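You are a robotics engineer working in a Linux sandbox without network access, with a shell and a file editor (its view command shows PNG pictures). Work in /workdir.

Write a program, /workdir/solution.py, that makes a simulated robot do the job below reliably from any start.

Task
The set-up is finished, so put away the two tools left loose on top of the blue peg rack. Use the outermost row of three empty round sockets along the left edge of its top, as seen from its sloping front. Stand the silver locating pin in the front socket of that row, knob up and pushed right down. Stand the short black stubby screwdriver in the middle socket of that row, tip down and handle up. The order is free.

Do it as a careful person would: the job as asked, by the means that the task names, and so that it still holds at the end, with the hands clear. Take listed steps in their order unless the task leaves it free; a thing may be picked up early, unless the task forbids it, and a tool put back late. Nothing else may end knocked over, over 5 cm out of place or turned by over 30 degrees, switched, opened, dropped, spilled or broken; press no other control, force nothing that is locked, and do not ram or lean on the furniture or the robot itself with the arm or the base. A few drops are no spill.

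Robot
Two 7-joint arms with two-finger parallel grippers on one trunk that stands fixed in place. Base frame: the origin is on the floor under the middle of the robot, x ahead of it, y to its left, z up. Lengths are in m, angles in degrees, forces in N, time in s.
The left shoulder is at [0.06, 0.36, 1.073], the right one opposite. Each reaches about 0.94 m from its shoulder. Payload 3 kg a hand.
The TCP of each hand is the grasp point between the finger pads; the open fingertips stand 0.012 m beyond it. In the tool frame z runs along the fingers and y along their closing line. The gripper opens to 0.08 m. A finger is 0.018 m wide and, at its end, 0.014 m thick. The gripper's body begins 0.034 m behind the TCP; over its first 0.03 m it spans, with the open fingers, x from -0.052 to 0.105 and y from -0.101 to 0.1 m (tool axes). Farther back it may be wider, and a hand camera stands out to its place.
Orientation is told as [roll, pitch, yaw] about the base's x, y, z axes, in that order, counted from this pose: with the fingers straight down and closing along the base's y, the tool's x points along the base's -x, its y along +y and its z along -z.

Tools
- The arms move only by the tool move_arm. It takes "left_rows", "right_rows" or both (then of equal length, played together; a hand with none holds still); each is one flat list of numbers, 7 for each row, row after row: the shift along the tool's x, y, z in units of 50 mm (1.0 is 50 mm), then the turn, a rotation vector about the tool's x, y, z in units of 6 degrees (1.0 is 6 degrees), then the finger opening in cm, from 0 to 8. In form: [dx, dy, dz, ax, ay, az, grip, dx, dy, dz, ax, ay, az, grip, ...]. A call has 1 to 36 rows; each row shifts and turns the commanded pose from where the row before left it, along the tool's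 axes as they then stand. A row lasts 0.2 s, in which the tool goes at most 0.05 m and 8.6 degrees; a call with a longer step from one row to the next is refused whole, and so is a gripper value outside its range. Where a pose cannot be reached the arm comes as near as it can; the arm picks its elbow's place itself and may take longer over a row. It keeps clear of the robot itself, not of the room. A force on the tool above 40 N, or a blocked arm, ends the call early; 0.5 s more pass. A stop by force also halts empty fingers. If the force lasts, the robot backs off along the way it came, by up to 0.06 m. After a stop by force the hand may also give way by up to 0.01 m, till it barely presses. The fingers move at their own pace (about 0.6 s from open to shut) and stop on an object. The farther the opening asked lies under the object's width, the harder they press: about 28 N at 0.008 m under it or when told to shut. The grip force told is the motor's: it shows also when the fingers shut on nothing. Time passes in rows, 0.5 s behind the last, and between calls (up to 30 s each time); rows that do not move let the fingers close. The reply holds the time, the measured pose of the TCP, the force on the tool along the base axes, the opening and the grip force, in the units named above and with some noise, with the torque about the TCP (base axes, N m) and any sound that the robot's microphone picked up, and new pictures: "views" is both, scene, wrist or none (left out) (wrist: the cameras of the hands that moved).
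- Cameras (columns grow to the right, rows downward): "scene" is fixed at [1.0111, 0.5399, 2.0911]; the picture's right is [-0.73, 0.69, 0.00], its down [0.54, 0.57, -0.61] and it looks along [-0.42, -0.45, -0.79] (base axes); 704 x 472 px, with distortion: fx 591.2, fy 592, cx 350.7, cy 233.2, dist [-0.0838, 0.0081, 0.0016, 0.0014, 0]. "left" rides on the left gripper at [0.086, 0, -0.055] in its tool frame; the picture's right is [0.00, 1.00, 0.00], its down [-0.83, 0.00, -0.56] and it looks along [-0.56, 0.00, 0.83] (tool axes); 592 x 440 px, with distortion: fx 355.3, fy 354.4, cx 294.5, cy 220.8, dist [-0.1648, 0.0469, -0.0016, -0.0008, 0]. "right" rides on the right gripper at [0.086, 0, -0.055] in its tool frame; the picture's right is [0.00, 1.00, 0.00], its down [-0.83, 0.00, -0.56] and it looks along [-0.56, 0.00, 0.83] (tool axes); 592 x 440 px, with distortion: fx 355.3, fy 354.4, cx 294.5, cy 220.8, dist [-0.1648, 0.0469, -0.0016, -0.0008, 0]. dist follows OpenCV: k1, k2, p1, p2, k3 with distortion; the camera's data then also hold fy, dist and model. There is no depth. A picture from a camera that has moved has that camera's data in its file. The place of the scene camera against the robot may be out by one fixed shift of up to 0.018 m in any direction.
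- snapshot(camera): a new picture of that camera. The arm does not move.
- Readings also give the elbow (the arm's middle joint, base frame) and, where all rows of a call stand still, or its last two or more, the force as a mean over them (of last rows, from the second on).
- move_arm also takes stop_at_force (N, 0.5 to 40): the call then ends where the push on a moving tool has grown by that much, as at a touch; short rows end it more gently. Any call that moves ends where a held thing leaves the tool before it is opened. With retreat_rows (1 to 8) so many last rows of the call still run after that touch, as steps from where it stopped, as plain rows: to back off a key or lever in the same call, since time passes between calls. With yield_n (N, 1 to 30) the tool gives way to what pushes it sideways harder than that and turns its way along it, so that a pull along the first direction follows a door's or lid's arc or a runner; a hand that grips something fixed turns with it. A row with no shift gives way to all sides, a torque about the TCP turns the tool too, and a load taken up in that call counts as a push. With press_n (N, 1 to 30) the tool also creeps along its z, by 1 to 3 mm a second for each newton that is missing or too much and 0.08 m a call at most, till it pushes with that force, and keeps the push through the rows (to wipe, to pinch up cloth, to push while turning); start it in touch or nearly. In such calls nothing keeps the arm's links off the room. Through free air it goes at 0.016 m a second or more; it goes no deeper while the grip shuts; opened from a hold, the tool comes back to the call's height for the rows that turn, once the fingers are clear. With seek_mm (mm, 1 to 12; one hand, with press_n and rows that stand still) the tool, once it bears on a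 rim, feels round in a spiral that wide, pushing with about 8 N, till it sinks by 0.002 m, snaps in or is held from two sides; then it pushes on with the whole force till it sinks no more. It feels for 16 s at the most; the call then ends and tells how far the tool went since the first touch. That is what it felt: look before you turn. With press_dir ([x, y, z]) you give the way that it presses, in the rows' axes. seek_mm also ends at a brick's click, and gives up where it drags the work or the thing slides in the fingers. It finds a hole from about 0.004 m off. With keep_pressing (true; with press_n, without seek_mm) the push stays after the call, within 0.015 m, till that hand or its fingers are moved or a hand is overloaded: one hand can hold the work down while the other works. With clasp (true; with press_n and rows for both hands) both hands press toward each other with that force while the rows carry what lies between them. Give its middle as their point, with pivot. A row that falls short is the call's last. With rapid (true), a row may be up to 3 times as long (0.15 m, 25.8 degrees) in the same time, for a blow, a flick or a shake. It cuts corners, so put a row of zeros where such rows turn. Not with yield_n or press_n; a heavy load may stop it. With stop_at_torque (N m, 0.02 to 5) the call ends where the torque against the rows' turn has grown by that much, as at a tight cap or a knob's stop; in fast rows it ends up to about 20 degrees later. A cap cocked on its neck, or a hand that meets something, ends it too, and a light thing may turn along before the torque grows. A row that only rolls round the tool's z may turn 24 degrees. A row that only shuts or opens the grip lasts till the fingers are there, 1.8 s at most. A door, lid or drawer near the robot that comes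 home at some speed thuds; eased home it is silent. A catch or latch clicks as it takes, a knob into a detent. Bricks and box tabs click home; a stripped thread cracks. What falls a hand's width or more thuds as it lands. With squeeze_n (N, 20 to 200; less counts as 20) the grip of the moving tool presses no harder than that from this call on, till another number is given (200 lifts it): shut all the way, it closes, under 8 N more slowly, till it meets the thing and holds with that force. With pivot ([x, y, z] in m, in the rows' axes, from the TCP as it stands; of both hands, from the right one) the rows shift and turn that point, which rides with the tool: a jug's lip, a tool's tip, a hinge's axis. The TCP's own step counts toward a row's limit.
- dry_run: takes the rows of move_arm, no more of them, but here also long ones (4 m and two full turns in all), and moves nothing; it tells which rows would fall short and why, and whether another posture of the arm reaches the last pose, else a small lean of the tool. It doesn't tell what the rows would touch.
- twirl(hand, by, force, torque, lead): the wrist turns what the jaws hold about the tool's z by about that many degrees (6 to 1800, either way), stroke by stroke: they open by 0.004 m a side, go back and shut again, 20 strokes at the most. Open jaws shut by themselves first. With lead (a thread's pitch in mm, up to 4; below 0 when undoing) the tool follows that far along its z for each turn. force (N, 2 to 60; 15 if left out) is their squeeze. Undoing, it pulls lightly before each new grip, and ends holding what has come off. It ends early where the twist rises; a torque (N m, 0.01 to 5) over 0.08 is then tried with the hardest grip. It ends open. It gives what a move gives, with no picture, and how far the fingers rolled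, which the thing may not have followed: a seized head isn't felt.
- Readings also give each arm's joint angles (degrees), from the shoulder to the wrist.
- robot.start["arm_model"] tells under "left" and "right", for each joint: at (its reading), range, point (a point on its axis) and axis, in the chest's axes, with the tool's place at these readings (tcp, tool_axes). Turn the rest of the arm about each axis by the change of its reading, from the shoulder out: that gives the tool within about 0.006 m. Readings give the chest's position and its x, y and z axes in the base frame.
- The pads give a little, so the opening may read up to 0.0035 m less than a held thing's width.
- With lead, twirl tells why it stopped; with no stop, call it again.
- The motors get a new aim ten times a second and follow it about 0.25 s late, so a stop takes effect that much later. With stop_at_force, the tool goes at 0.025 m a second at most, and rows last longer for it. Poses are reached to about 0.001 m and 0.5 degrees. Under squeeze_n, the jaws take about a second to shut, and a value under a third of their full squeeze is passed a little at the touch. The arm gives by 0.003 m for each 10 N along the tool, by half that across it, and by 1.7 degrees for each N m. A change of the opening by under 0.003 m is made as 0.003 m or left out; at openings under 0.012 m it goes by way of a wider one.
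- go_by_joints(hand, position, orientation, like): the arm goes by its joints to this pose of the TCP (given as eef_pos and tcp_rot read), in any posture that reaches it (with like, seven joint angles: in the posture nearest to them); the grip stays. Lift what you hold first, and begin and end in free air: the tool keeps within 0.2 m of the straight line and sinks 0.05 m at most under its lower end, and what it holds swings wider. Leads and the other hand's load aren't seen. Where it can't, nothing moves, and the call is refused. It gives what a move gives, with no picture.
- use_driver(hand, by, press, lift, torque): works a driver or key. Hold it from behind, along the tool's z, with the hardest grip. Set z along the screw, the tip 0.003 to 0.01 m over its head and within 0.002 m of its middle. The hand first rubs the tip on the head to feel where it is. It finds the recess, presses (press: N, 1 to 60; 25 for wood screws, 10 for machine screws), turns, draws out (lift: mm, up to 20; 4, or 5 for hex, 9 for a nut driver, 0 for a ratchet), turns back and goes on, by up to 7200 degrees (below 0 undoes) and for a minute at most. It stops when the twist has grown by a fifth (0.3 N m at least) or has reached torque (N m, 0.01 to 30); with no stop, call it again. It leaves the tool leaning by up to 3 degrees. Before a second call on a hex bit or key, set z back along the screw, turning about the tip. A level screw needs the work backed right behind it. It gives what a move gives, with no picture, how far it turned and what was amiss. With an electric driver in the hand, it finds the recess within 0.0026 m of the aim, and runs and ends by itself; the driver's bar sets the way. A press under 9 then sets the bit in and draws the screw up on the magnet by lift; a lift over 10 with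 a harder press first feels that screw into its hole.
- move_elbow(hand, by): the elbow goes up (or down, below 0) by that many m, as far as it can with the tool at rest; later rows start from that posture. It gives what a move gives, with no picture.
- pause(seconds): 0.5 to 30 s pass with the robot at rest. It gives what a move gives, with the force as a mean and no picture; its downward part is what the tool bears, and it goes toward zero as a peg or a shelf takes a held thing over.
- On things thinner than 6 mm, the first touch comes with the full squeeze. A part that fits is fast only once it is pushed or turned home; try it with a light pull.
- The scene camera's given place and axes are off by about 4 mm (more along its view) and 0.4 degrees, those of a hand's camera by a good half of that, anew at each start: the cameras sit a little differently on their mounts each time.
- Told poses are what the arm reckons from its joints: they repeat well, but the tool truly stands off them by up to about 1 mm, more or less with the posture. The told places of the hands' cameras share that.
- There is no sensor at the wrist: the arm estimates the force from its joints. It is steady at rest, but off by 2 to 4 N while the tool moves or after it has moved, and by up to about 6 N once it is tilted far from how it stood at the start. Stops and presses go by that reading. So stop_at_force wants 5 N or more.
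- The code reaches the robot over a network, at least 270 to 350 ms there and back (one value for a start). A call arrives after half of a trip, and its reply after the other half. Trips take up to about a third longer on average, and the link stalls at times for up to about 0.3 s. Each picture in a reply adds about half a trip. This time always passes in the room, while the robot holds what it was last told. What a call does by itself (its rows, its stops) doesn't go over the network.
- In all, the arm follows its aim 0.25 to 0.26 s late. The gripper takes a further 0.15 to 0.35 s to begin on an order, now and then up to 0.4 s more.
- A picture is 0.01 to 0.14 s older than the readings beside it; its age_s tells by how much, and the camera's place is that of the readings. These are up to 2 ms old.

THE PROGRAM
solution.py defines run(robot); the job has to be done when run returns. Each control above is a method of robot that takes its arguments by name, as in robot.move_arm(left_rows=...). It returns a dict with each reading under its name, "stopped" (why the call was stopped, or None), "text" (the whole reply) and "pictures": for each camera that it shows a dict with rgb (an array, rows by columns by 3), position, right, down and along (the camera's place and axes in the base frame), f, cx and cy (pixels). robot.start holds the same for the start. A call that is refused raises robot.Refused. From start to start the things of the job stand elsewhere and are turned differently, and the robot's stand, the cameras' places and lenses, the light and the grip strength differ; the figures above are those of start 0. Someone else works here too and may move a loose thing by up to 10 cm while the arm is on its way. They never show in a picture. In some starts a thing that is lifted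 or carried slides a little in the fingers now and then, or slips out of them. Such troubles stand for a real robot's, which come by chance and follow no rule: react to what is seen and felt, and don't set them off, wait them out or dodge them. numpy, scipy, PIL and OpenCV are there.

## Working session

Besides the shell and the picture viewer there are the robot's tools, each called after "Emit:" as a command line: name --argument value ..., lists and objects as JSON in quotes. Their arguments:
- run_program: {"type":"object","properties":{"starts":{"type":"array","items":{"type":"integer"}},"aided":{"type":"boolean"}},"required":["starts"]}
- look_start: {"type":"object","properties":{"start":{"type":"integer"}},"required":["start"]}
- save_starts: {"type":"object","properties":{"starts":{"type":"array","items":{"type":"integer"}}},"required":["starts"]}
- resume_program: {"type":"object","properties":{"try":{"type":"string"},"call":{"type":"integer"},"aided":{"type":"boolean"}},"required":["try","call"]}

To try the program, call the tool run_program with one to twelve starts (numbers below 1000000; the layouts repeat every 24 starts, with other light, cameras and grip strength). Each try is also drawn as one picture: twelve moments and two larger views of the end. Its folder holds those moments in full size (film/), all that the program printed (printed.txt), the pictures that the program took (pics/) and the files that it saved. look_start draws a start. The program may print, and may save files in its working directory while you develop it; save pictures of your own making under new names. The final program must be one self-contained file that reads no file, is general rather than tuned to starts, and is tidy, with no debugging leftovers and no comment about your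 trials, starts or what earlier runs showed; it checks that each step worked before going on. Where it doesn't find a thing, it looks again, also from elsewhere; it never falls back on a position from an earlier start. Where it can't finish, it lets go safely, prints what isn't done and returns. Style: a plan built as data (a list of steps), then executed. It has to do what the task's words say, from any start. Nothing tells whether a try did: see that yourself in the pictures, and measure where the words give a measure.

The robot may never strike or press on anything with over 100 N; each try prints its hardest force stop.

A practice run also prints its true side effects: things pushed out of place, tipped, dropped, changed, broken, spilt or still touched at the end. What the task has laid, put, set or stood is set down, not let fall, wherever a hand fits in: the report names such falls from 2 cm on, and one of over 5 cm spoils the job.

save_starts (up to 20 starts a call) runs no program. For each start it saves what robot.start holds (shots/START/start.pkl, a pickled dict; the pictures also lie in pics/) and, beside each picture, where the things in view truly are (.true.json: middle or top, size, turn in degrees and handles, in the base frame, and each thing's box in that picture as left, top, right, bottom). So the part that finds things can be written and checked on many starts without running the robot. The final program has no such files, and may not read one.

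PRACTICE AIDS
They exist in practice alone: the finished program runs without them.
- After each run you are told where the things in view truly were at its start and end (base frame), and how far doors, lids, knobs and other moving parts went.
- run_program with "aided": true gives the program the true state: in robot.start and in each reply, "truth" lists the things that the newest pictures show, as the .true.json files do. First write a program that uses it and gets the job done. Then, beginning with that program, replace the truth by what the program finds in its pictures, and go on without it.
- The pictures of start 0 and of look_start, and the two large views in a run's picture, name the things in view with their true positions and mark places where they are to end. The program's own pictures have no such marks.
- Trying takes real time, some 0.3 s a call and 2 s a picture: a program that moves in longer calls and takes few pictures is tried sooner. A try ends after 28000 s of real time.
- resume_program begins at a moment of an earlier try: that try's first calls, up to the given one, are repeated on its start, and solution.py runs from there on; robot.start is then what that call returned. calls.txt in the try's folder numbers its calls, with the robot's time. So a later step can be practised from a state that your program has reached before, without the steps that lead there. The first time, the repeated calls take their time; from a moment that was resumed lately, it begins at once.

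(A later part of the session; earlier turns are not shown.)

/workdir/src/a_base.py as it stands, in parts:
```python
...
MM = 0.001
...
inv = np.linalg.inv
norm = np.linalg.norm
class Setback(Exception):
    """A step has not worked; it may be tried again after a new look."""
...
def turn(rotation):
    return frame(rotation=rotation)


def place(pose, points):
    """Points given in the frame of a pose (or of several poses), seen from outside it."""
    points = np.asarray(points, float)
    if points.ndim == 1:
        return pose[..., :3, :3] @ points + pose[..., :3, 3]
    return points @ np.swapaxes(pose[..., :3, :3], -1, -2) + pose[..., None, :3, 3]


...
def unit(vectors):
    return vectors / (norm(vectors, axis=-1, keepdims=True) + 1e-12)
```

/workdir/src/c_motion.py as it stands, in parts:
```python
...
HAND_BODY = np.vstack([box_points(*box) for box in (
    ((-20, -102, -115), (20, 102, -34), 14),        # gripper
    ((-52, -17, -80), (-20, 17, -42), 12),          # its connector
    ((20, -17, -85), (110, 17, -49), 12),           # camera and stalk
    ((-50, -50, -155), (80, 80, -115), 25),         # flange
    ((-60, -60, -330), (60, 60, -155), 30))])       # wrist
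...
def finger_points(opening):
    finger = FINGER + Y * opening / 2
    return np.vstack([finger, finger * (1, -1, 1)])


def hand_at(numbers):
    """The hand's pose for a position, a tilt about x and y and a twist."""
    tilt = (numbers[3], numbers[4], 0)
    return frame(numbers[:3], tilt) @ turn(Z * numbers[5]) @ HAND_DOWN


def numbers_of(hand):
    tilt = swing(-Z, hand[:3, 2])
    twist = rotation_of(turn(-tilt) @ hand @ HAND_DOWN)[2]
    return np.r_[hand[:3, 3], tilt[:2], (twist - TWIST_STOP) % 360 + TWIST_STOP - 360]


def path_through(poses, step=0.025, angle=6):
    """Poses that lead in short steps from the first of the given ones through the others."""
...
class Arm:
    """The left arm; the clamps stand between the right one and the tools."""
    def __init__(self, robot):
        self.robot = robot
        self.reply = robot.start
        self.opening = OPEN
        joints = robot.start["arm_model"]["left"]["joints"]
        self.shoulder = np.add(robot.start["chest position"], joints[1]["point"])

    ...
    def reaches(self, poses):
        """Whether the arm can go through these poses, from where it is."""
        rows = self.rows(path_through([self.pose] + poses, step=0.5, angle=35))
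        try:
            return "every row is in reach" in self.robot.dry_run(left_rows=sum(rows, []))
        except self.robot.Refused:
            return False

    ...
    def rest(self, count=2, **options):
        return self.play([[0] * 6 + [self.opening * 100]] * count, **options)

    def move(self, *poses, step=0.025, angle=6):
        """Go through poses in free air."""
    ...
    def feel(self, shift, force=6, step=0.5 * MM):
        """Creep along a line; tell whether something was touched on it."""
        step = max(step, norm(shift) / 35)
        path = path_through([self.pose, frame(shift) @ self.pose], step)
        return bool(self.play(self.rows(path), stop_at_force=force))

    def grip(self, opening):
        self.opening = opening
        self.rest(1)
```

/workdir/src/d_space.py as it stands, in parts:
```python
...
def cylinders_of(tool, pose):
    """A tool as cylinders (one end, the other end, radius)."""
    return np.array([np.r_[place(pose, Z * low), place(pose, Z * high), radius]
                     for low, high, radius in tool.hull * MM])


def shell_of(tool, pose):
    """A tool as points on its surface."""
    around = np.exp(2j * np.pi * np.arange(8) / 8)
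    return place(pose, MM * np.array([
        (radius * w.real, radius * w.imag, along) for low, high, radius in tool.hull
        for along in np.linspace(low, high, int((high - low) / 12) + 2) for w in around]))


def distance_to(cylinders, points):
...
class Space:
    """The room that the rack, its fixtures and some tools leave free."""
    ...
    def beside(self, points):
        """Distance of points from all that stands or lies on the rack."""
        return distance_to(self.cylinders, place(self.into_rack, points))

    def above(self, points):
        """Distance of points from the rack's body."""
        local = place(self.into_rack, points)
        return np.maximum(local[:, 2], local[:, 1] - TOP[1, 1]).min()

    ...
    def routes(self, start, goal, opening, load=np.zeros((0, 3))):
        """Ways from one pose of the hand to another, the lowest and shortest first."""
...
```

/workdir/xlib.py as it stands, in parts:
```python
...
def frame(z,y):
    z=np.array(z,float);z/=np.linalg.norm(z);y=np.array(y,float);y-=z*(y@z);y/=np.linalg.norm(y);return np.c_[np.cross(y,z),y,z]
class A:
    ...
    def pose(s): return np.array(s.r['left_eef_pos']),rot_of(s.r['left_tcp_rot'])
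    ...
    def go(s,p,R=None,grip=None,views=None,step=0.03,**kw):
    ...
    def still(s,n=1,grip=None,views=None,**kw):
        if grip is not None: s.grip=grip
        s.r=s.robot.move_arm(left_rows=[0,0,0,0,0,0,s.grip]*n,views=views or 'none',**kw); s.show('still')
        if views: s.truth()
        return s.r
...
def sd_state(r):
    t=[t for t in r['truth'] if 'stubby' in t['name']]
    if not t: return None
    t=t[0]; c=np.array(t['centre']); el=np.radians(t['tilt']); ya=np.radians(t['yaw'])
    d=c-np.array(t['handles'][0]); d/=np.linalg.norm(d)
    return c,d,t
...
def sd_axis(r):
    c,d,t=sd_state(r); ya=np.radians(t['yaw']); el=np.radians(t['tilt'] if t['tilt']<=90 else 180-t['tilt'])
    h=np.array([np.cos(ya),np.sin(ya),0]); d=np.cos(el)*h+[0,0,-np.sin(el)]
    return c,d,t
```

```bash
cd /workdir; cat > exp.py <<'E'
def run(robot):
    a=A(robot); a.truth=lambda:None; a.show=lambda tag='':None
    a.grip=0; f=np.array([0.701,0.2,1.05])
    az=np.radians(120); h=np.array([np.cos(az),np.sin(az),0]); u=np.array([-np.sin(az),np.cos(az),0]); Zv=np.array([0,0,1.])
    def state(r,tag):
        if sd_state(r) is None: print(tag,'not seen'); return None
        c,d,t=sd_axis(r)
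        up=h.copy(); up-=d*(d@up); up/=np.linalg.norm(up)
        tip=c+0.0475*d-0.009*up; ax=0.9916*d-0.129*up
        if tag: print(tag,'tip u,h',round((tip-f)@u*1000,1),round((tip-f)@h*1000,1),'lean',np.round(np.degrees([-ax@u,-ax@h]),1),'hu',round((np.array(t['handles'][0])-a.pose()[0])@u*1000,1),end=';')
        return tip,ax
    def inhand():
        r=a.still(1,views='wrist'); tip,ax=state(r,''); p,R=a.pose()
        return R.T@(tip-p),R.T@ax
    def aim(ax,phi):
        want=-u*np.sin(np.radians(phi))-Zv*np.cos(np.radians(phi)); _,R=a.pose()
        return Rot.align_vectors([want],[R@ax])[0].as_matrix()@R
    def touch(v):
        r=a.go(a.pose()[0]+np.array(v),a.pose()[1],step=0.00025,stop_at_force=5)
        q=a.pose()[0]+a.pose()[1]@tip-f
        return q,bool(r['stopped'])
    a.go(f+[0,0,0.10],frame(-h*np.sin(.9)-Zv*np.cos(.9),-u))
    first=True
    for phi in TRIALS:
        print('\nTRIAL',phi,a.r['left_gripper_width'],end=' ')
        tip,ax=inhand(); R=aim(ax,phi)
        if first: a.go(f+[0,0,0.005]-R@tip,R)
        g=f+[0,0,-0.024]-R@tip; k=0.024*np.tan(np.radians(phi))
        if first:
            xs=[]
            for s in (1,-1):
                a.go(g+(0.006-k)*u+s*0.005*h,R,step=0.004); q,ok=touch(0.008*u); xs.append((q@u+k,q@h,ok))
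            print(np.round(np.array(xs)*1000,1).tolist())
            (u1,h1,_),(u2,h2,_)=xs; t=np.tan(np.radians(30))
            hc=((u1-u2)/t+h1+h2)/2; print('corner',round(hc*1000,1),round((u1+t*(h1-hc))*1000,1))
        first=False
        a.go(g+(0.008-k)*u+hc*h,R,step=0.004); a.go(g+(0.008-k)*u+hc*h,R,step=0.004)
        q,ok=touch(0.008*u); print('touch',round((q@u+k)*1000,1),round(q@h*1000,1),ok,end=' ')
        q,ok=touch([0,0,-0.005])
        state(a.still(1,views='wrist'),' held')
        a.still(1,grip=3.9)
        a.still(10,grip=5.0)
        s=state(a.still(30,views='wrist'),' later')
        if s is None or s[1][2]>-0.9: break
        a.still(1,grip=0); p,R=a.pose(); a.go(p-0.004*u+[0,0,0.003],R)
TRIALS=[3,4,5,6,7,8,10]
E
cat xlib.py exp.py > solution.py
```

```text
(no output)
```

Emit:
resume_program --try "005_start4" --call 15 --aided true

```text
start 4: the program ran to its end; ended at 169 s after 48 calls; force stops 0; side effects: none; picture: runs/022_start4/film.png
truly, at the start (base frame, m): aluminium locating pin middle [0.646, 0.205, 1.084], turned 153.0 degrees; front end socket top [0.601, 0.2, 1.024], turned -90.0 degrees; stubby screwdriver middle [0.744, 0.19, 1.066], turned 38.0 degrees; centre end socket top [0.701, 0.2, 1.024], turned -90.0 degrees; black tube clamp screw middle [0.474, -0.095, 1.334], turned to 0.0 degrees (shut -360.0, open 4860.0); black tube clamp screw middle [0.459, -0.016, 1.33], turned to 0.0 degrees (shut -540.0, open 4680.0); black tube clamp screw middle [0.467, -0.205, 1.331], turned to 0.0 degrees (shut -630.0, open 4590.0); black tube clamp head middle [0.478, -0.098, 1.197], turned to -0.0 degrees (shut -169.0, open 171.0); black tube clamp head middle [0.467, -0.023, 1.194], turned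 to -0.0 degrees (shut -166.0, open 174.0); black tube clamp screw middle [0.468, -0.291, 1.329], turned to 0.0 degrees (shut -810.0, open 4410.0); black tube clamp head middle [0.472, -0.204, 1.196], turned to 0.0 degrees (shut -170.0, open 170.0); black tube clamp pad middle [0.48, -0.099, 1.158], slid to 0.0 (shut -0.005, open 0.054); black tube clamp pad middle [0.47, -0.025, 1.154], slid to 0.0 (shut -0.007, open 0.053); black tube clamp pad middle [0.474, -0.204, 1.155], slid to 0.0 (shut -0.008, open 0.052); black tube clamp arm middle [0.607, -0.1, 1.201], slid to 0.0 (shut -0.073, open 0.097); black tube clamp arm middle [0.594, -0.001, 1.201], slid to 0.0 (shut -0.083, open 0.087)
truly, at the end (base frame, m): aluminium locating pin middle [0.601, 0.197, 1.073], turned 154.0 degrees; front end socket top [0.601, 0.2, 1.024], turned -90.0 degrees; stubby screwdriver middle [0.698, 0.166, 1.066], turned 100.0 degrees; centre end socket top [0.701, 0.2, 1.024], turned -90.0 degrees; black tube clamp screw middle [0.474, -0.095, 1.334], turned to 0.0 degrees (shut -360.0, open 4860.0); locking bolt head middle [0.701, 0.1, 1.097], turned to -0.0 degrees (shut 0.0, open 360.0); black tube clamp screw middle [0.459, -0.016, 1.33], turned to 0.0 degrees (shut -540.0, open 4680.0); locking bolt middle [0.701, 0.1, 1.051], turned -60.0 degrees; locking bolt head middle [0.601, 0.1, 1.097], turned to -0.0 degrees (shut 0.0, open 360.0); locking bolt middle [0.601, 0.1, 1.051], turned -60.0 degrees; black tube clamp screw middle [0.467, -0.205, 1.331], turned to 0.0 degrees (shut -630.0, open 4590.0); locking bolt head middle [0.701, 0.0, 1.097], turned to -0.0 degrees (shut 0.0, open 360.0); locking bolt middle [0.701, 0.0, 1.051], turned -60.0 degrees; black tube clamp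 head middle [0.478, -0.098, 1.197], turned to -0.0 degrees (shut -169.0, open 171.0); black tube clamp pad middle [0.73, -0.011, 1.154], slid to 0.0 (shut -0.012, open 0.046); black tube clamp middle [0.596, -0.001, 1.124], turned -80.0 degrees
truly, parts that move: black tube clamp screw turns from -360 (shut) to 4860 (open) degrees: 0 at the start, 0 to 0 on the way, 0 at the end; black tube clamp screw turns from -540 (shut) to 4680 (open) degrees: 0 at the start, 0 to 0 on the way, 0 at the end; black tube clamp screw turns from -630 (shut) to 4590 (open) degrees: 0 at the start, 0 to 0 on the way, 0 at the end; black tube clamp head turns from -169 (shut) to 171 (open) degrees: -0 at the start, -0 to -0 on the way, -0 at the end; black tube clamp head turns from -166 (shut) to 174 (open) degrees: -0 at the start, -0 to -0 on the way, -0 at the end; black tube clamp screw turns from -810 (shut) to 4410 (open) degrees: 0 at the start, 0 to 0 on the way, 0 at the end; black tube clamp head turns from -170 (shut) to 170 (open) degrees: 0 at the start, 0 to 0 on the way, 0 at the end; black tube clamp pad slides from -5 (shut) to 54 (open) mm: 0 at the start, 0 to 0 on the way, 0 at the end

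TRIAL 3 0.034 [[8.6, 6.1, 1000.0], [9.5, -4.5, 1000.0]]
corner 0.1 12.1
touch 11.0 1.1 True  held tip u,h 10.1 2.0 lean [ 3.1 -1. ] hu 0.3; later tip u,h 10.3 -0.1 lean [ 4.1 -0.6] hu 2.1;
TRIAL 4 0.0338 touch 9.4 -0.2 True  held tip u,h 8.8 -1.8 lean [3.3 1.2] hu 0.2; later tip u,h 8.8 -1.7 lean [7.6 0.9] hu 6.3;
TRIAL 5 0.0338 touch 12.4 0.7 True  held tip u,h 10.6 0.1 lean [ 4.8 -0.2] hu -0.4; later tip u,h 9.7 -1.9 lean [8.6 2.3] hu 5.4;
TRIAL 6 0.0344 touch 9.1 -0.5 True  held tip u,h 9.8 1.7 lean [ 4.1 -1.7] hu -0.3; later tip u,h -5.1 13.6 lean [ 26.4 -50.9] hu 13.3;
```

```bash
cd /workdir
cat > src/b_cell.py <<'E'

# ------------------------------------------------------ the rack and the tools

class Tool:
    def __init__(self, name, hull, holds, width):
        self.name = name
        self.hull = np.array(hull, float)
        self.holds = holds
        self.width = width


PIN = Tool("pin", [(0, 22.5, 13.5), (22.5, 68, 16.5)], (39, 60), 33 * MM)
DRIVER = Tool("screwdriver", [(0, 42, 3), (42, 57, 13.5), (57, 95, 17.5)], (74,), 35 * MM)

TOP = np.array([[-0.05, -0.17], [0.25, 0.05]])
SOCKETS = np.array([[0, 0, 0], [0.1, 0, 0], [0.2, 0, 0], [0.2, -0.1, 0]])
FRONT, MIDDLE = SOCKETS[:2]
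SOCKET_DEPTH, PIN_DEPTH = 26 * MM, 22.5 * MM
BOLTS = [(0, -100), (100, -100), (100, -200)]
FIXTURES = MM * np.array(           # cylinders: one end, the other end, radius
    [(x, y, 0, x, y, 38, 14) for x, y in BOLTS]
    + [(x, y, 37, x, y, 60, 19) for x, y in BOLTS]
    + [(0, -200, 0, 0, -200, 175, 20), (200, -200, 0, 200, -200, 175, 20),
       (-150, -223, 150, 100, -188, 150, 20), (115, -188, 150, 365, -190, 150, 20),
       (-140, -216, 90, -140, -216, 365, 24), (131, -195, 90, 131, -195, 365, 24),
       (-170, -300, 180, 370, -300, 180, 45), (-140, -300, 90, -140, -300, 365, 30),
       (130, -300, 90, 130, -300, 365, 30)])

E
cat > src/dev_collect.py <<'E'

import pickle
APPROACH=0.07
JAWS=0.056
def grasps_of(tool, pose, angles):
    for along, angle, spin in product(tool.holds, angles, range(0, 360, 15)):
        grasp = turn(Z * spin) @ frame(Z * along * MM, Y * (180 - angle))
        hand = pose @ grasp
        if hand[2, 2] < -0.64 and abs(hand[2, 1]) < 0.45:
            lying = pose[2, 2] < 0.7
            yield grasp @ frame(-Z * 4.5 * MM * lying), abs(hand[2, 1]) * 4 + (along != tool.holds[0])

def backed(hand, by=APPROACH): return hand @ frame(-Z * by)

class Job:
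    def __init__(self, robot):
        self.robot=robot; self.arm=Arm(robot); self.log=[]; self.at={}
        f=[t for t in robot.start['truth'] if t['name']=='front end socket']
        m=[t for t in robot.start['truth'] if t['name']=='centre end socket']
        o=np.array(f[0]['top']) if f else np.array(m[0]['top'])-[0.1,0,0]
        self.rack=frame([o[0],o[1],1.05]); self.keep('start',robot.start)
    def keep(self,tag,r):
        self.log.append((tag,{k:v for k,v in r.items() if k!='text'}))
        for t in r.get('truth',[]):
            if 'centre' not in t: continue
            c=np.array(t['centre'])
            if 'locating pin' in t['name']:
                self.at[PIN]=frame(c-Z*0.034); self.tilt=t['tilt']
            if 'stubby' in t['name']:
                d=unit(c-t['handles'][0]); ya=np.radians(t['yaw']); h=np.array([np.cos(ya),np.sin(ya),0]); h*=np.sign(h@d)
                self.at[DRIVER]=frame(c+0.0475*h-0.0095*Z, Z*np.degrees(np.arctan2(-h[1],-h[0])))@turn(Y*82.6); self.sd=t
    def look(self,tag,views='wrist'):
        self.arm.rest(2,views=views); self.keep(tag,self.arm.reply)
    def space(self,*without): return Space(self.rack,{t:p for t,p in self.at.items() if t not in without})
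    def effort(self,hand,space):
        stretch=self.arm.stretch(hand); twist=numbers_of(hand)[5]
        if stretch>0.995 or not -222<twist<112: return np.inf
        room=min(space.room(hand,JAWS),space.room(backed(hand,0.035),JAWS),space.room(backed(hand),JAWS))
        if room<5*MM: return np.inf
        return max(0,stretch-0.92)*40+max(0,15-room/MM)*0.3+max(0,abs(twist+55)-130)*0.03
    def picks(self,tool,pose,angles):
        space=self.space(tool); own=cylinders_of(tool,pose); out=[]
        for grasp,cost in grasps_of(tool,pose,angles):
            hand=pose@grasp
            if distance_to(own,place(hand,HAND_BODY))>3*MM:
                cost+=self.effort(hand,space)+abs(np.degrees(np.arccos(-grasp[2,2]))-abs(angles[0]))*0.04
                if cost<np.inf: out.append((cost,grasp))
        return sorted(out,key=lambda o:o[0])
    def choose(self,tool,angles,goals):
        pose=self.at[tool]; space=self.space(tool); options=[]
        for cost,grasp in self.picks(tool,pose,angles)[:14]:
            for extra,goal in goals(grasp):
                options.append((cost+extra+self.effort(goal@grasp,space),grasp,goal))
        options=sorted([o for o in options if o[0]<np.inf],key=lambda o:o[0])
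        for cost,grasp,goal in options[:25]:
            hand=pose@grasp
            route=next(self.space().routes(self.arm.pose,backed(hand),JAWS),None)
            if route and self.arm.reaches(route+[hand,frame(Z*0.05)@hand,frame(Z*0.05)@goal@grasp,goal@grasp]):
                print(tool.name,'cost',round(cost,2),'pick',np.round(numbers_of(hand),2)[3:],round(self.arm.stretch(hand),3),'put',np.round(numbers_of(goal@grasp),2)[3:],round(self.arm.stretch(goal@grasp),3),'along',round(grasp[2,3]*1000))
                return grasp,goal
        print(tool.name,'no way of',len(options))
    def travel(self,goal,held=None,grasp=None):
        load=shell_of(held,inv(grasp)) if held else np.zeros((0,3))
        for route in self.space(held).routes(self.arm.pose,goal,self.arm.opening or 0.036,load):
            if self.arm.reaches(route):
                self.arm.move(*route); return
        raise Setback('no route')
    def take(self,tool,grasp,tag):
        self.arm.opening=JAWS
        self.travel(backed(self.at[tool]@grasp)); old=self.at[tool]; self.look(tag+'_pre','both')
        if norm(old-self.at[tool])>0.005:
            print('MOVED',np.round((self.at[tool]-old)[:3,3],3)); self.look(tag+'_pre2','both'); return False
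        self.arm.move(self.at[tool]@grasp,step=0.012); self.look(tag+'_at')
        self.arm.grip(0); print(' width',self.arm.width,self.arm.reply['left_gripper_force'])
        self.arm.move(frame(Z*0.022)@self.arm.pose,step=0.008); self.look(tag+'_held')
        return True
    def let_go(self,tag):
        self.arm.grip(JAWS); self.look(tag+'_open'); self.arm.move(backed(self.arm.pose),step=0.015); self.look(tag+'_away','both')
    def relay(self):
        pose=self.at[DRIVER]; space=self.space(DRIVER); spots=[]
        hold=place(pose,Z*0.074); now=np.degrees(np.arctan2(pose[1,2],pose[0,2]))
        for x,y,yaw in product((0.05,0.1,0.15,0.19),(0.005,-0.045),range(60,241,30)):
            spot=place(self.rack,(x,y,0)); spot[2]=hold[2]
            goal=frame(spot,Z*(yaw-now))@frame(-hold)@pose
            axis=place(inv(self.rack)@goal,Z*np.linspace(0,0.095,12)[:,None])
            holes=norm(axis[:,None,:2]-SOCKETS[:,:2],axis=2)
            if holes[5:].min()<0.022 or holes[:,0].min()<0.04 or space.beside(shell_of(DRIVER,goal))<0.012: continue
            p=self.picks(DRIVER,goal,UPRIGHTING[:1])
            if p: spots.append((p[0][0],goal))
        spots=sorted(spots,key=lambda s:s[0])[:12]
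        way=self.choose(DRIVER,(82,-82,67,-67,97,-97,52,112,-112,125,-125),lambda g:spots)
        if not way: raise Setback('no relay')
        grasp,goal=way
        if not self.take(DRIVER,grasp,'relay'): return
        self.travel(frame(Z*0.015)@goal@grasp,DRIVER,grasp); self.look('relay_over')
        print(' touch',self.arm.feel(-Z*0.025),np.round((self.arm.pose-goal@grasp)[:3,3]*1000,1)); self.let_go('relay')
    def pin(self):
        for _ in range(3):
            way=self.choose(PIN,(0,12,-12,24,-24,36,-36),lambda g:[(0,self.rack@frame(FRONT-Z*PIN_DEPTH,Z*s)) for s in range(0,360,30)])
            if not way: raise Setback('no pin way')
            grasp,goal=way
            if self.take(PIN,grasp,'pin'): break
        self.travel(frame(Z*(PIN_DEPTH+0.012))@goal@grasp,PIN,grasp); self.look('pin_over')
        e=(self.at[PIN]-goal)[:3,3]*[1,1,0]; print(' off',np.round(e*1000,1),self.tilt)
        self.arm.move(frame(-e-Z*0.008)@self.arm.pose,step=0.005); self.look('pin_near')
        self.arm.feel(-Z*0.016); z0=(self.at[PIN]-goal)[2,3]; self.look('pin_touch'); z1=(self.at[PIN]-goal)[2,3]
        down=(-self.arm.pose[2,:3]).tolist()
        if z1>0.019: self.arm.rest(5,press_n=15,seek_mm=4,press_dir=down)
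        self.arm.rest(15,press_n=30,press_dir=down); self.arm.feel(Z*0.004,force=40)
        self.let_go('pin'); print(' pin',round(z1*1000,1),np.round((self.at[PIN]-goal)[:3,3]*1000,1),self.tilt)
    def stand_goal(self,grasp):
        lean=np.array([np.cos(np.radians(210)),np.sin(np.radians(210)),0])
        tip=MIDDLE+lean*(0.0128-SOCKET_DEPTH*np.tan(np.radians(3.5)))-Z*SOCKET_DEPTH
        spin=120-np.degrees(np.arctan2(-grasp[1,2],-grasp[0,2]))
        return [(0,self.rack@frame(tip,np.cross(Z,lean)*3.5)@turn(Z*spin))]
    def driver(self):
        for _ in range(4):
            way=self.choose(DRIVER,UPRIGHTING,self.stand_goal)
            if not way: self.relay(); continue
            grasp,goal=way
            if self.take(DRIVER,grasp,'sd'): break
        centre=(place(self.rack,MIDDLE)-goal[:3,3])*[1,1,0]
        self.travel(frame(centre+Z*(SOCKET_DEPTH+0.010))@goal@grasp,DRIVER,grasp); self.look('sd_over','both')
        self.arm.move(frame(centre+Z*0.003)@goal@grasp,step=0.008); self.look('sd_in')
        self.arm.move(frame(Z*0.002)@goal@grasp,step=0.003); self.arm.move(frame(Z*0.002)@goal@grasp); self.arm.feel(-Z*0.007,step=0.00025); self.look('sd_down')
        self.arm.grip(0.039); self.look('sd_39'); self.arm.grip(0.05); self.arm.rest(10); self.look('sd_50'); self.let_go('sd')
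        print(' sd',np.round((np.array(self.sd['centre'])-place(self.rack,MIDDLE))*1000),self.sd['tilt'],self.sd['yaw'])
UPRIGHTING=(48,42,55,62)
def eye(rack,cam,at):
    """hand pose whose camera stands at cam and looks at the point at"""
    along=unit(np.subtract(at,cam)); right=unit(np.cross(along,Z)); down=np.cross(along,right)
    c=np.eye(4); c[:3,:3]=np.c_[right,down,along]; c[:3,3]=cam
    m=np.eye(4); m[:3,:3]=np.c_[[0,1,0],[-.829,0,-.559],[-.559,0,.829]]; m[:3,3]=[.086,0,-.055]
    u,_,v=np.linalg.svd(m[:3,:3]); m[:3,:3]=u@v
    return rack@c@inv(m)
def run(robot):
    j=Job(robot)
    try:
        for i,(cam,at) in enumerate([((-0.09,0.03,0.25),(0.12,-0.04,0)),((0.10,0.17,0.21),(0.10,-0.06,0))]):
            j.travel(eye(j.rack,cam,at)); j.look('survey%d'%i,'both')
        if distance_to(cylinders_of(DRIVER,j.at[DRIVER]),shell_of(PIN,j.rack@frame(-Z*PIN_DEPTH)))<0.006: j.relay()
        j.pin(); j.driver()
    except Setback as e:
        print('SETBACK',e); j.look('setback','both')
    finally:
        pickle.dump(j.log,open('log.pkl','wb'))
E
sed -i 's/        joints = robot.start\["arm_model"\]\["left"\]\["joints"\]/        joints = robot.start["arm_model"]["left"]["point"]/; s/joints\[1\]\["point"\])/joints[1])/' src/c_motion.py
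cat src/a_base.py src/b_cell.py src/c_motion.py src/d_space.py src/dev_collect.py > solution.py
cat > fake.py <<'E'
# kinematic stand-in for offline checks of the planner
import pickle,json,sys,time,numpy as np, solution as S
from scipy.spatial.transform import Rotation
class Fake:
    class Refused(Exception): pass
    def __init__(s,n):
        s.start=pickle.load(open(f'shots/{n}/start.pkl','rb')); s.start['truth']=json.load(open(f'shots/{n}/pics/000_scene.true.json'))['things']
        s.H=S.Arm(s).pose
    def dry_run(s,left_rows): 
        assert len(left_rows)<=252,len(left_rows)
        return {'every row is in reach':''}
    def move_arm(s,left_rows,**k):
        rows=np.reshape(left_rows,(-1,7)); assert len(rows)<=36
        for r in rows:
            assert np.linalg.norm(r[:3])<=1 and np.linalg.norm(r[3:6])*6<=8.6,r
            s.H=s.H@S.frame(r[:3]*.05,r[3:6]*6)
        return dict(left_eef_pos=s.H[:3,3],left_tcp_rot=Rotation.from_matrix((s.H@S.HAND_DOWN)[:3,:3]).as_euler('xyz',degrees=True),stopped=None,left_gripper_width=.033,left_gripper_force=28)
for n in map(int,sys.argv[1:]):
    t=time.time(); print('==',n); r=Fake(n); j=S.Job(r)
    print(np.round(j.rack[:2,3],3),np.round(S.place(S.inv(j.rack),j.at[S.PIN][:3,3]),3)[:2],np.round(S.place(S.inv(j.rack)@j.at[S.DRIVER],S.Z*.074),3)[:2],round(np.degrees(np.arctan2(j.at[S.DRIVER][1,2],j.at[S.DRIVER][0,2]))))
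    j.take=lambda tool,grasp,tag: (j.travel(S.backed(j.at[tool]@grasp)),j.arm.move(S.frame(S.Z*.022)@j.at[tool]@grasp),True)[2]
    ch=j.choose
    def choose(tool,a,g):
        w=ch(tool,a,g)
        if w: j.last=(tool,w[1])
        return w
    j.choose=choose
    def let_go(tag): j.at[j.last[0]]=j.last[1]; j.arm.move(S.backed(j.arm.pose))
    j.let_go=let_go
    import builtins; S.print=lambda *a:None if str(a[0]).startswith(' ') else builtins.print('  ',*a)
    try:
        for cam,at in [((-0.09,0.03,0.25),(0.12,-0.04,0)),((0.10,0.17,0.21),(0.10,-0.06,0))]: j.travel(S.eye(j.rack,cam,at))
        if S.distance_to(S.cylinders_of(S.DRIVER,j.at[S.DRIVER]),S.shell_of(S.PIN,j.rack@S.frame(-S.Z*S.PIN_DEPTH)))<0.006: j.relay()
        j.pin(); j.driver()
    except S.Setback as e: print('SETBACK',e)
    print('   t',round(time.time()-t,1))
E
python3 fake.py $(seq 0 23) 2>&1 | cut -c1-150
```

```text
/workdir/solution.py:323: RuntimeWarning: invalid value encountered in arccos
  cost+=self.effort(hand,space)+abs(np.degrees(np.arccos(-grasp[2,2]))-abs(angles[0]))*0.04
== 0
[0.601 0.15 ] [ 0.163 -0.104] [ 0.113 -0.045] -180
   pin cost 3.26 pick [-25.46 -25.46 -45.  ] 0.845 put [-25.46 -25.46 -45.  ] 0.585 along 60
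SETBACK no route
   t 0.4
== 1
[0.651 0.1  ] [0.04  0.009] [0.161 0.005] 39
   pin cost 0.15 pick [ 0. -0. 60.] 0.885 put [ 0. -0. 60.] 0.83 along 39
   screwdriver no way of 0
   screwdriver cost 9.8 pick [ -12.08   -8.68 -143.02] 0.963 put [ -0.86 -14.85 -92.02] 0.937 along 75
   screwdriver cost 2.64 pick [-40.6   0.   90. ] 0.949 put [-34.97 -23.48 -61.34] 0.78 along 77
   t 0.8
== 2
[0.701 0.2  ] [0.024 0.028] [0.177 0.003] 22
   pin cost 0.15 pick [ 0. -0. 15.] 0.884 put [ 0. -0. 45.] 0.85 along 39
   screwdriver no way of 0
   screwdriver no way of 0
SETBACK no relay
   t 0.6
== 3
[0.701 0.15 ] [0.152 0.032] [0.06  0.041] 103
   pin cost 2.44 pick [  9.32 -34.77  15.  ] 0.91 put [ -34.77    9.32 -105.  ] 0.867 along 60
   screwdriver cost 2.47 pick [-39.56  -9.13 103.  ] 0.84 put [-34.97 -23.48 -61.34] 0.832 along 77
   t 0.4
== 4
[0.601 0.2  ] [0.045 0.005] [ 0.123 -0.026] -142
   pin cost 0.15 pick [ 0. -0. 60.] 0.791 put [ 0. -0. 60.] 0.724 along 39
   screwdriver no way of 0
   screwdriver cost 0.89 pick [ 0.37 -0.47 38.  ] 0.887 put [ 0.3  -0.52 30.  ] 0.912 along 75
   screwdriver cost 2.03 pick [  17.3   -29.96 -150.  ] 0.783 put [-40.27 -26.3  -61.56] 0.673 along 77
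   t 0.8
== 5
[0.701 0.1  ] [ 0.07  -0.002] [ 0.155 -0.017] -77
   pin cost 1.9 pick [-23.18  -6.21 -75.  ] 0.914 put [-23.18  -6.21 -75.  ] 0.814 along 39
   screwdriver no way of 0
   screwdriver no way of 0
SETBACK no relay
   t 0.5
== 6
[0.601 0.2  ] [0.063 0.022] [ 0.226 -0.06 ] 81
   pin cost 0.15 pick [ 0. -0. 45.] 0.808 put [ 0. -0. 45.] 0.724 along 39
   screwdriver no way of 0
   screwdriver cost 7.28 pick [  -3.17  -14.53 -101.02] 0.954 put [ -0.86 -14.85 -92.02] 0.834 along 75
   screwdriver cost 1.5 pick [-40.6   0.   90. ] 0.87 put [-34.97 -23.48 -61.34] 0.689 along 77
   t 0.8
== 7
[0.651 0.1  ] [ 0.031 -0.01 ] [0.163 0.028] 69
   pin cost 0.15 pick [ 0. -0. 75.] 0.884 put [  -0.    0. -135.] 0.83 along 39
   screwdriver cost 7.39 pick [-42.31   4.57  61.53] 0.982 put [-34.97 -23.48 -61.34] 0.78 along 77
   t 0.5
== 8
[0.601 0.15 ] [0.063 0.015] [ 0.143 -0.027] -107
   pin cost 0.15 pick [ 0. -0. 45.] 0.827 put [ 0. -0. 45.] 0.745 along 39
   screwdriver no way of 0
   screwdriver cost 2.09 pick [   0.57   -0.18 -107.  ] 0.936 put [   0.3    -0.52 -150.  ] 0.929 along 75
   screwdriver cost 2.03 pick [  17.3   -29.96 -150.  ] 0.808 put [-40.27 -26.3  -61.56] 0.682 along 77
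   t 0.8
== 9
[0.651 0.15 ] [ 0.16  -0.099] [0.141 0.03 ] 143
   pin cost 4.5 pick [-16.97 -16.97 -45.  ] 0.953 put [-16.97 -16.97 -45.  ] 0.7 along 60
   screwdriver cost 2.01 pick [ -24.43  -32.42 -217.  ] 0.793 put [-34.97 -23.48 -61.34] 0.765 along 77
   t 0.3
== 10
[0.651 0.15 ] [0.161 0.027] [0.042 0.029] 85
   pin cost 1.96 pick [  -0.  -24. -180.] 0.896 put [-12.    20.78  30.  ] 0.901 along 60
   screwdriver no way of 0
   screwdriver cost 4.16 pick [-15.54   1.36 -95.  ] 0.833 put [  7.8  -13.51  30.  ] 0.935 along 76
   screwdriver cost 2.03 pick [  17.3   -29.96 -150.  ] 0.871 put [-40.27 -26.3  -61.56] 0.749 along 77
   t 0.7
== 11
[0.651 0.15 ] [ 0.024 -0.028] [ 0.202 -0.065] -52
   pin cost 0.15 pick [ 0. -0. 75.] 0.86 put [  -0.    0. -135.] 0.806 along 39
   screwdriver no way of 0
   screwdriver no way of 0
SETBACK no relay
   t 0.6
== 12
[0.601 0.2  ] [ 0.106 -0.042] [ 0.223 -0.008] -81
   pin cost 0.15 pick [ 0. -0. 60.] 0.883 put [ 0. -0. 60.] 0.724 along 39
   screwdriver no way of 0
   screwdriver cost 4.86 pick [-14.22  -2.25 -81.  ] 0.984 put [14.4 -0.  90. ] 0.932 along 73
   screwdriver cost 1.5 pick [-40.6   0.   90. ] 0.869 put [-34.97 -23.48 -61.34] 0.689 along 77
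   t 0.7
== 13
[0.651 0.15 ] [0.043 0.028] [0.172 0.01 ] 74
   pin cost 0.15 pick [ 0. -0.  0.] 0.86 put [ 0. -0. 60.] 0.806 along 39
   screwdriver no way of 0
   screwdriver cost 7.87 pick [  -4.92  -14.04 -108.02] 0.941 put [ -0.86 -14.85 -92.02] 0.916 along 75
   screwdriver cost 2.32 pick [-40.6   0.   90. ] 0.941 put [-34.97 -23.48 -61.34] 0.765 along 77
   t 0.7
== 14
[0.601 0.15 ] [0.103 0.031] [ 0.159 -0.107] -93
   pin cost 0.15 pick [ 0. -0.  0.] 0.871 put [ 0. -0. 60.] 0.745 along 39
   screwdriver no way of 0
   screwdriver no way of 0
SETBACK no relay
   t 0.6
== 15
[0.651 0.15 ] [0.068 0.01 ] [ 0.151 -0.029] -103
   pin cost 0.15 pick [ 0. -0. 45.] 0.898 put [ 0. -0. 45.] 0.806 along 39
   screwdriver no way of 0
   screwdriver cost 6.42 pick [  -2.5   -14.66 -100.98] 0.929 put [ -12.43   -8.17 -147.98] 0.934 along 75
   screwdriver cost 2.03 pick [  17.3   -29.96 -150.  ] 0.871 put [-40.27 -26.3  -61.56] 0.749 along 77
   t 0.7
== 16
[0.601 0.2  ] [ 0.227 -0.006] [0.049 0.006] 57
   pin cost 2.55 pick [  0. -24.   0.] 0.903 put [-12.   -20.78 -30.  ] 0.599 along 39
   screwdriver no way of 0
   screwdriver cost 7.73 pick [ -21.03   -3.   -126.99] 0.74 put [-16.   -13.97 -93.99] 0.821 along 76
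   screwdriver cost 1.5 pick [-40.6   0.   90. ] 0.87 put [-34.97 -23.48 -61.34] 0.689 along 77
   t 0.7
== 17
[0.651 0.2  ] [0.032 0.009] [ 0.2   -0.035] -66
   pin cost 0.15 pick [ 0. -0. 15.] 0.836 put [ 0. -0. 45.] 0.787 along 39
   screwdriver no way of 0
   screwdriver no way of 0
SETBACK no relay
   t 0.6
== 18
[0.701 0.2  ] [ 0.046 -0.042] [ 0.163 -0.028] -74
   pin cost 0.68 pick [ -0.   0. -90.] 0.933 put [ -0.   0. -90.] 0.85 along 39
   screwdriver no way of 0
   screwdriver no way of 0
SETBACK no relay
   t 0.6
== 19
[0.651 0.1  ] [0.035 0.028] [ 0.029 -0.035] 172
   screwdriver no way of 0
SETBACK no relay
   t 0.2
== 20
[0.701 0.2  ] [0.054 0.025] [ 0.176 -0.011] -34
   pin cost 0.26 pick [ 0. -0.  0.] 0.923 put [ 0. -0. 60.] 0.85 along 39
   screwdriver no way of 0
   screwdriver no way of 0
SETBACK no relay
   t 0.6
== 21
[0.651 0.05 ] [ 0.075 -0.045] [ 0.181 -0.01 ] -60
   pin cost 1.82 pick [ -6.   -10.39 -30.  ] 0.928 put [ -6.   -10.39 -30.  ] 0.803 along 60
   screwdriver no way of 0
   screwdriver no way of 0
SETBACK no relay
   t 0.5
== 22
[0.651 0.15 ] [0.05  0.021] [ 0.165 -0.05 ] 163
   pin cost 0.15 pick [ 0. -0.  0.] 0.871 put [ 0. -0. 60.] 0.806 along 39
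   screwdriver no way of 0
   screwdriver cost 8.4 pick [-18.04 -11.22 -13.01] 0.948 put [ -4.1  -20.84  33.99] 0.881 along 76
   screwdriver cost 2.03 pick [  17.3   -29.96 -150.  ] 0.87 put [-40.27 -26.3  -61.56] 0.749 along 77
   t 0.7
== 23
[0.701 0.15 ] [0.097 0.034] [ 0.167 -0.03 ] -80
   pin cost 1.9 pick [  12.    -20.78 -150.  ] 0.897 put [  20.78  -12.   -120.  ] 0.842 along 39
   screwdriver no way of 0
   screwdriver no way of 0
SETBACK no relay
   t 0.5
```

```bash
cd /workdir; cat > exp2.py <<'E'

def run(robot):
    arm=Arm(robot)
    for tilt,twist,y in [((0,0),0,.15),((0,0),-90,.15),((0,0),-180,.15),((0,0),90,.15),((0,-15),-90,.15),((0,-30),-180,.15),((-40,0),90,.1),((-45,0),-90,.05),((15,0),-90,.2),((0,15),0,.2),((-40,0),110,.2),((-40,0),-220,.2),((0,0),110,.2),((0,0),-215,.2)]:
        lo,hi=0.55,1.1
        for _ in range(7):
            x=(lo+hi)/2; H=hand_at([x,y,1.07,*tilt,twist])
            if arm.reaches([frame(Z*.1)@hand_at([.6,y,1.07,*tilt,twist]),H]): lo=x
            else: hi=x
        t=robot.dry_run(left_rows=sum(arm.rows(path_through([arm.pose,hand_at([.6,y,1.17,*tilt,twist]),hand_at([hi,y,1.07,*tilt,twist])],.5,35)),[]))['text']
        print(tilt,twist,round(lo,3),round(arm.stretch(hand_at([lo,y,1.07,*tilt,twist])),3),t[28:100])
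E
cat src/a_base.py src/b_cell.py src/c_motion.py src/d_space.py exp2.py > solution.py
```

```text
(no output)
```

Emit:
run_program --starts '[4]' --aided true

```text
start 4: the program ran to its end; ended at 34 s after 112 calls; force stops 0; side effects: none; picture: runs/023_start4/film.png
truly, at the start (base frame, m): aluminium locating pin middle [0.646, 0.205, 1.084], turned 153.0 degrees; front end socket top [0.601, 0.2, 1.024], turned -90.0 degrees; stubby screwdriver middle [0.744, 0.19, 1.066], turned 38.0 degrees; centre end socket top [0.701, 0.2, 1.024], turned -90.0 degrees; black tube clamp screw middle [0.474, -0.095, 1.334], turned to 0.0 degrees (shut -360.0, open 4860.0); black tube clamp screw middle [0.459, -0.016, 1.33], turned to 0.0 degrees (shut -540.0, open 4680.0); black tube clamp screw middle [0.467, -0.205, 1.331], turned to 0.0 degrees (shut -630.0, open 4590.0); black tube clamp head middle [0.478, -0.098, 1.197], turned to -0.0 degrees (shut -169.0, open 171.0); black tube clamp head middle [0.467, -0.023, 1.194], turned to -0.0 degrees (shut -166.0, open 174.0); black tube clamp screw middle [0.468, -0.291, 1.329], turned to 0.0 degrees (shut -810.0, open 4410.0); black tube clamp head middle [0.472, -0.204, 1.196], turned to 0.0 degrees (shut -170.0, open 170.0); black tube clamp pad middle [0.48, -0.099, 1.158], slid to 0.0 (shut -0.005, open 0.054); black tube clamp pad middle [0.47, -0.025, 1.154], slid to 0.0 (shut -0.007, open 0.053); black tube clamp pad middle [0.474, -0.204, 1.155], slid to 0.0 (shut -0.008, open 0.052); black tube clamp arm middle [0.607, -0.1, 1.201], slid to 0.0 (shut -0.073, open 0.097); black tube clamp arm middle [0.594, -0.001, 1.201], slid to 0.0 (shut -0.083, open 0.087)
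truly, at the end (base frame, m): aluminium locating pin middle [0.646, 0.205, 1.084], turned 153.0 degrees; front end socket top [0.601, 0.2, 1.024], turned -90.0 degrees; stubby screwdriver middle [0.744, 0.19, 1.066], turned 38.0 degrees; centre end socket top [0.701, 0.2, 1.024], turned -90.0 degrees; black tube clamp screw middle [0.474, -0.095, 1.334], turned to 0.0 degrees (shut -360.0, open 4860.0); black tube clamp screw middle [0.459, -0.016, 1.33], turned to 0.0 degrees (shut -540.0, open 4680.0); black tube clamp screw middle [0.467, -0.205, 1.331], turned to 0.0 degrees (shut -630.0, open 4590.0); black tube clamp head middle [0.478, -0.098, 1.197], turned to -0.0 degrees (shut -169.0, open 171.0); black tube clamp head middle [0.467, -0.023, 1.194], turned to -0.0 degrees (shut -166.0, open 174.0); black tube clamp screw middle [0.468, -0.291, 1.329], turned to 0.0 degrees (shut -810.0, open 4410.0); black tube clamp head middle [0.472, -0.204, 1.196], turned to 0.0 degrees (shut -170.0, open 170.0); black tube clamp pad middle [0.48, -0.099, 1.158], slid to 0.0 (shut -0.005, open 0.054); black tube clamp pad middle [0.47, -0.025, 1.154], slid to 0.0 (shut -0.007, open 0.053); black tube clamp pad middle [0.474, -0.204, 1.155], slid to 0.0 (shut -0.008, open 0.052); black tube clamp arm middle [0.607, -0.1, 1.201], slid to 0.0 (shut -0.073, open 0.097); black tube clamp arm middle [0.594, -0.001, 1.201], slid to 0.0 (shut -0.083, open 0.087)
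truly, parts that move: black tube clamp screw turns from -360 (shut) to 4860 (open) degrees: 0 at the start, 0 to 0 on the way, 0 at the end; black tube clamp screw turns from -540 (shut) to 4680 (open) degrees: 0 at the start, 0 to 0 on the way, 0 at the end; black tube clamp screw turns from -630 (shut) to 4590 (open) degrees: 0 at the start, 0 to 0 on the way, 0 at the end; black tube clamp head turns from -169 (shut) to 171 (open) degrees: -0 at the start, -0 to -0 on the way, -0 at the end; black tube clamp head turns from -166 (shut) to 174 (open) degrees: -0 at the start, -0 to -0 on the way, -0 at the end; black tube clamp screw turns from -810 (shut) to 4410 (open) degrees: 0 at the start, 0 to 0 on the way, 0 at the end; black tube clamp head turns from -170 (shut) to 170 (open) degrees: 0 at the start, 0 to 0 on the way, 0 at the end; black tube clamp pad slides from -5 (shut) to 54 (open) mm: 0 at the start, 0 to 0 on the way, 0 at the end
(0, 0) 0 0.808 1.006 row 2 (row 2: the arm is stretched; short by 0.003 m and 0.0 degrees; no
(0, 0) -90 0.808 1.006 row 4 (row 4: the arm is stretched; short by 0.003 m and 0.0 degrees; no
(0, 0) -180 0.812 1.011 row 7 (row 7: the arm is stretched; short by 0.008 m and 0.0 degrees; no
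(0, 0) 90 0.808 1.006 row 4 (row 4: the arm is stretched; short by 0.004 m and 0.0 degrees; no
(0, -15) -90 0.868 1.006 row 4 (row 4: the arm is stretched; short by 0.005 m and 0.0 degrees; no
(0, -30) -180 0.92 1.006 row 7 (row 7: the arm is stretched; short by 0.005 m and 0.0 degrees; no
(-40, 0) 90 0.842 1.007 row 4 (row 4: the arm is stretched; short by 0.005 m and 0.0 degrees; no
(-45, 0) -90 0.838 1.007 row 4 (row 4: the arm is stretched; short by 0.006 m and 0.0 degrees; no
(15, 0) -90 0.808 1.007 row 4 (row 4: the arm is stretched; short by 0.004 m and 0.0 degrees; no
(0, 15) 0 0.761 1.009 row 2 (row 2: the arm is stretched; short by 0.006 m and 0.0 degrees; no
(-40, 0) 110 0.851 1.006 row 5 (row 5: the arm is stretched; short by 0.005 m and 0.0 degrees; no
(-40, 0) -220 0.851 1.006 row 8 (row 8: joint 1 at its end (1 is at the shoulder); short by 0.005 
(0, 0) 110 0.821 1.007 row 5 (row 5: the arm is stretched; short by 0.006 m and 0.0 degrees; no
(0, 0) -215 0.825 1.012 row 8 (row 8: the arm is stretched; short by 0.01 m and 0.0 degrees; no
```

```bash
cd /workdir
cat src/a_base.py src/b_cell.py src/c_motion.py src/d_space.py src/dev_collect.py > solution.py
cat > study.py <<'E'
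import sys; sys.argv=sys.argv[:1]
from fake import *
from solution import *
for n in [2,5,11,14,17,18,19,20,21,23,1,6,13,22,0]:
    r=Fake(n); j=Job(r); pose=j.at[DRIVER]
    if n!=19: j.at[PIN]=j.rack@frame(-Z*PIN_DEPTH)
    sp=j.space(DRIVER); res=[]
    for jaws,spin,a,skew in product((0.056,0.048),(0,8,-8,15,-15,20,-20),(42,52,62,72,82,92,102,112,122,130),(0,15,-15)):
      for side in (1,-1):
        g=turn(Z*(spin+(side<0)*180))@frame(Z*.074,Y*(180-side*a))
        hand=pose@g
        if hand[2,2]>-0.6: continue
        hand=frame(hand[:3,3],Z*skew)@frame(-hand[:3,3])@hand
        low=sp.above(place(hand,finger_points(jaws)))
        up=max(0.002,(0.003-low)/-hand[2,2])
        hand=hand@frame(-Z*up)
        st=j.arm.stretch(hand); room=min(sp.room(backed(hand,b),jaws) for b in (0,.02,.04))
        if st<0.995 and room>0.004 and up<0.0105: res.append((abs(spin)/8+abs(skew)/8+max(0,st-.93)*40+max(0,15-room*1e3)*.3+(jaws<.05),jaws,spin,side*a,skew,round(st,3),round(room*1e3),round(up*1e3),round(numbers_of(hand)[5])))
    res.sort()
    print(n,np.round(place(inv(j.rack)@pose,Z*.074),3)[:2],round(np.degrees(np.arctan2(pose[1,2],pose[0,2]))),len(res),'noskew',sum(x[4]==0 for x in res),[tuple(float(round(v,3)) for v in x) for x in res[:1]],[tuple(float(round(v,3)) for v in x) for x in res if x[4]==0][:1])
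E
python3 study.py 2>&1 | cut -c1-220
```

```text
2 [0.177 0.003] 22 67 noskew 27 [(0.6, 0.056, 0.0, -122.0, 0.0, 0.92, 13.0, 3.0, -158.0)] [(0.6, 0.056, 0.0, -122.0, 0.0, 0.92, 13.0, 3.0, -158.0)]
5 [ 0.155 -0.017] -77 50 noskew 18 [(2.701, 0.056, 8.0, -122.0, 0.0, 0.958, 13.0, 10.0, 101.0)] [(2.701, 0.056, 8.0, -122.0, 0.0, 0.958, 13.0, 10.0, 101.0)]
11 [ 0.202 -0.065] -52 7 noskew 0 [(7.08, 0.056, -8.0, -122.0, -15.0, 0.984, 8.0, 10.0, 115.0)] []
14 [ 0.159 -0.107] -93 1 noskew 0 [(7.273, 0.048, 8.0, -130.0, -15.0, 0.936, 5.0, 10.0, 70.0)] []
17 [ 0.2   -0.035] -66 56 noskew 23 [(1.081, 0.056, 0.0, -122.0, 0.0, 0.935, 12.0, 3.0, 114.0)] [(1.081, 0.056, 0.0, -122.0, 0.0, 0.935, 12.0, 3.0, 114.0)]
18 [ 0.163 -0.028] -74 64 noskew 24 [(2.082, 0.056, 8.0, -122.0, 0.0, 0.942, 13.0, 10.0, 104.0)] [(2.082, 0.056, 8.0, -122.0, 0.0, 0.942, 13.0, 10.0, 104.0)]
19 [ 0.029 -0.035] 172 0 noskew 0 [] []
20 [ 0.176 -0.011] -34 25 noskew 7 [(2.742, 0.056, -8.0, -122.0, 0.0, 0.916, 9.0, 10.0, -212.0)] [(2.742, 0.056, -8.0, -122.0, 0.0, 0.916, 9.0, 10.0, -212.0)]
21 [ 0.181 -0.01 ] -60 82 noskew 34 [(0.659, 0.056, 0.0, -122.0, 0.0, 0.931, 13.0, 3.0, 120.0)] [(0.659, 0.056, 0.0, -122.0, 0.0, 0.931, 13.0, 3.0, 120.0)]
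23 [ 0.167 -0.03 ] -80 38 noskew 12 [(3.338, 0.056, 8.0, -122.0, 0.0, 0.973, 13.0, 10.0, 98.0)] [(3.338, 0.056, 8.0, -122.0, 0.0, 0.973, 13.0, 10.0, 98.0)]
1 [0.161 0.005] 39 101 noskew 37 [(1.258, 0.056, 0.0, -112.0, 0.0, 0.946, 13.0, 2.0, -141.0)] [(1.258, 0.056, 0.0, -112.0, 0.0, 0.946, 13.0, 2.0, -141.0)]
6 [ 0.226 -0.06 ] 81 65 noskew 23 [(3.423, 0.056, -15.0, -82.0, 0.0, 0.954, 13.0, 10.0, -101.0)] [(3.423, 0.056, -15.0, -82.0, 0.0, 0.954, 13.0, 10.0, -101.0)]
13 [0.172 0.01 ] 74 82 noskew 25 [(2.922, 0.056, -15.0, -82.0, 0.0, 0.941, 13.0, 10.0, -108.0)] [(2.922, 0.056, -15.0, -82.0, 0.0, 0.941, 13.0, 10.0, -108.0)]
22 [ 0.165 -0.05 ] 163 20 noskew 2 [(3.969, 0.056, 8.0, -62.0, 15.0, 0.919, 11.0, 8.0, 0.0)] [(5.277, 0.048, 15.0, 72.0, 0.0, 0.975, 13.0, 10.0, -194.0)]
0 [ 0.113 -0.045] -180 4 noskew 0 [(7.448, 0.056, 8.0, -102.0, 15.0, 0.969, 5.0, 8.0, 15.0)] []
```

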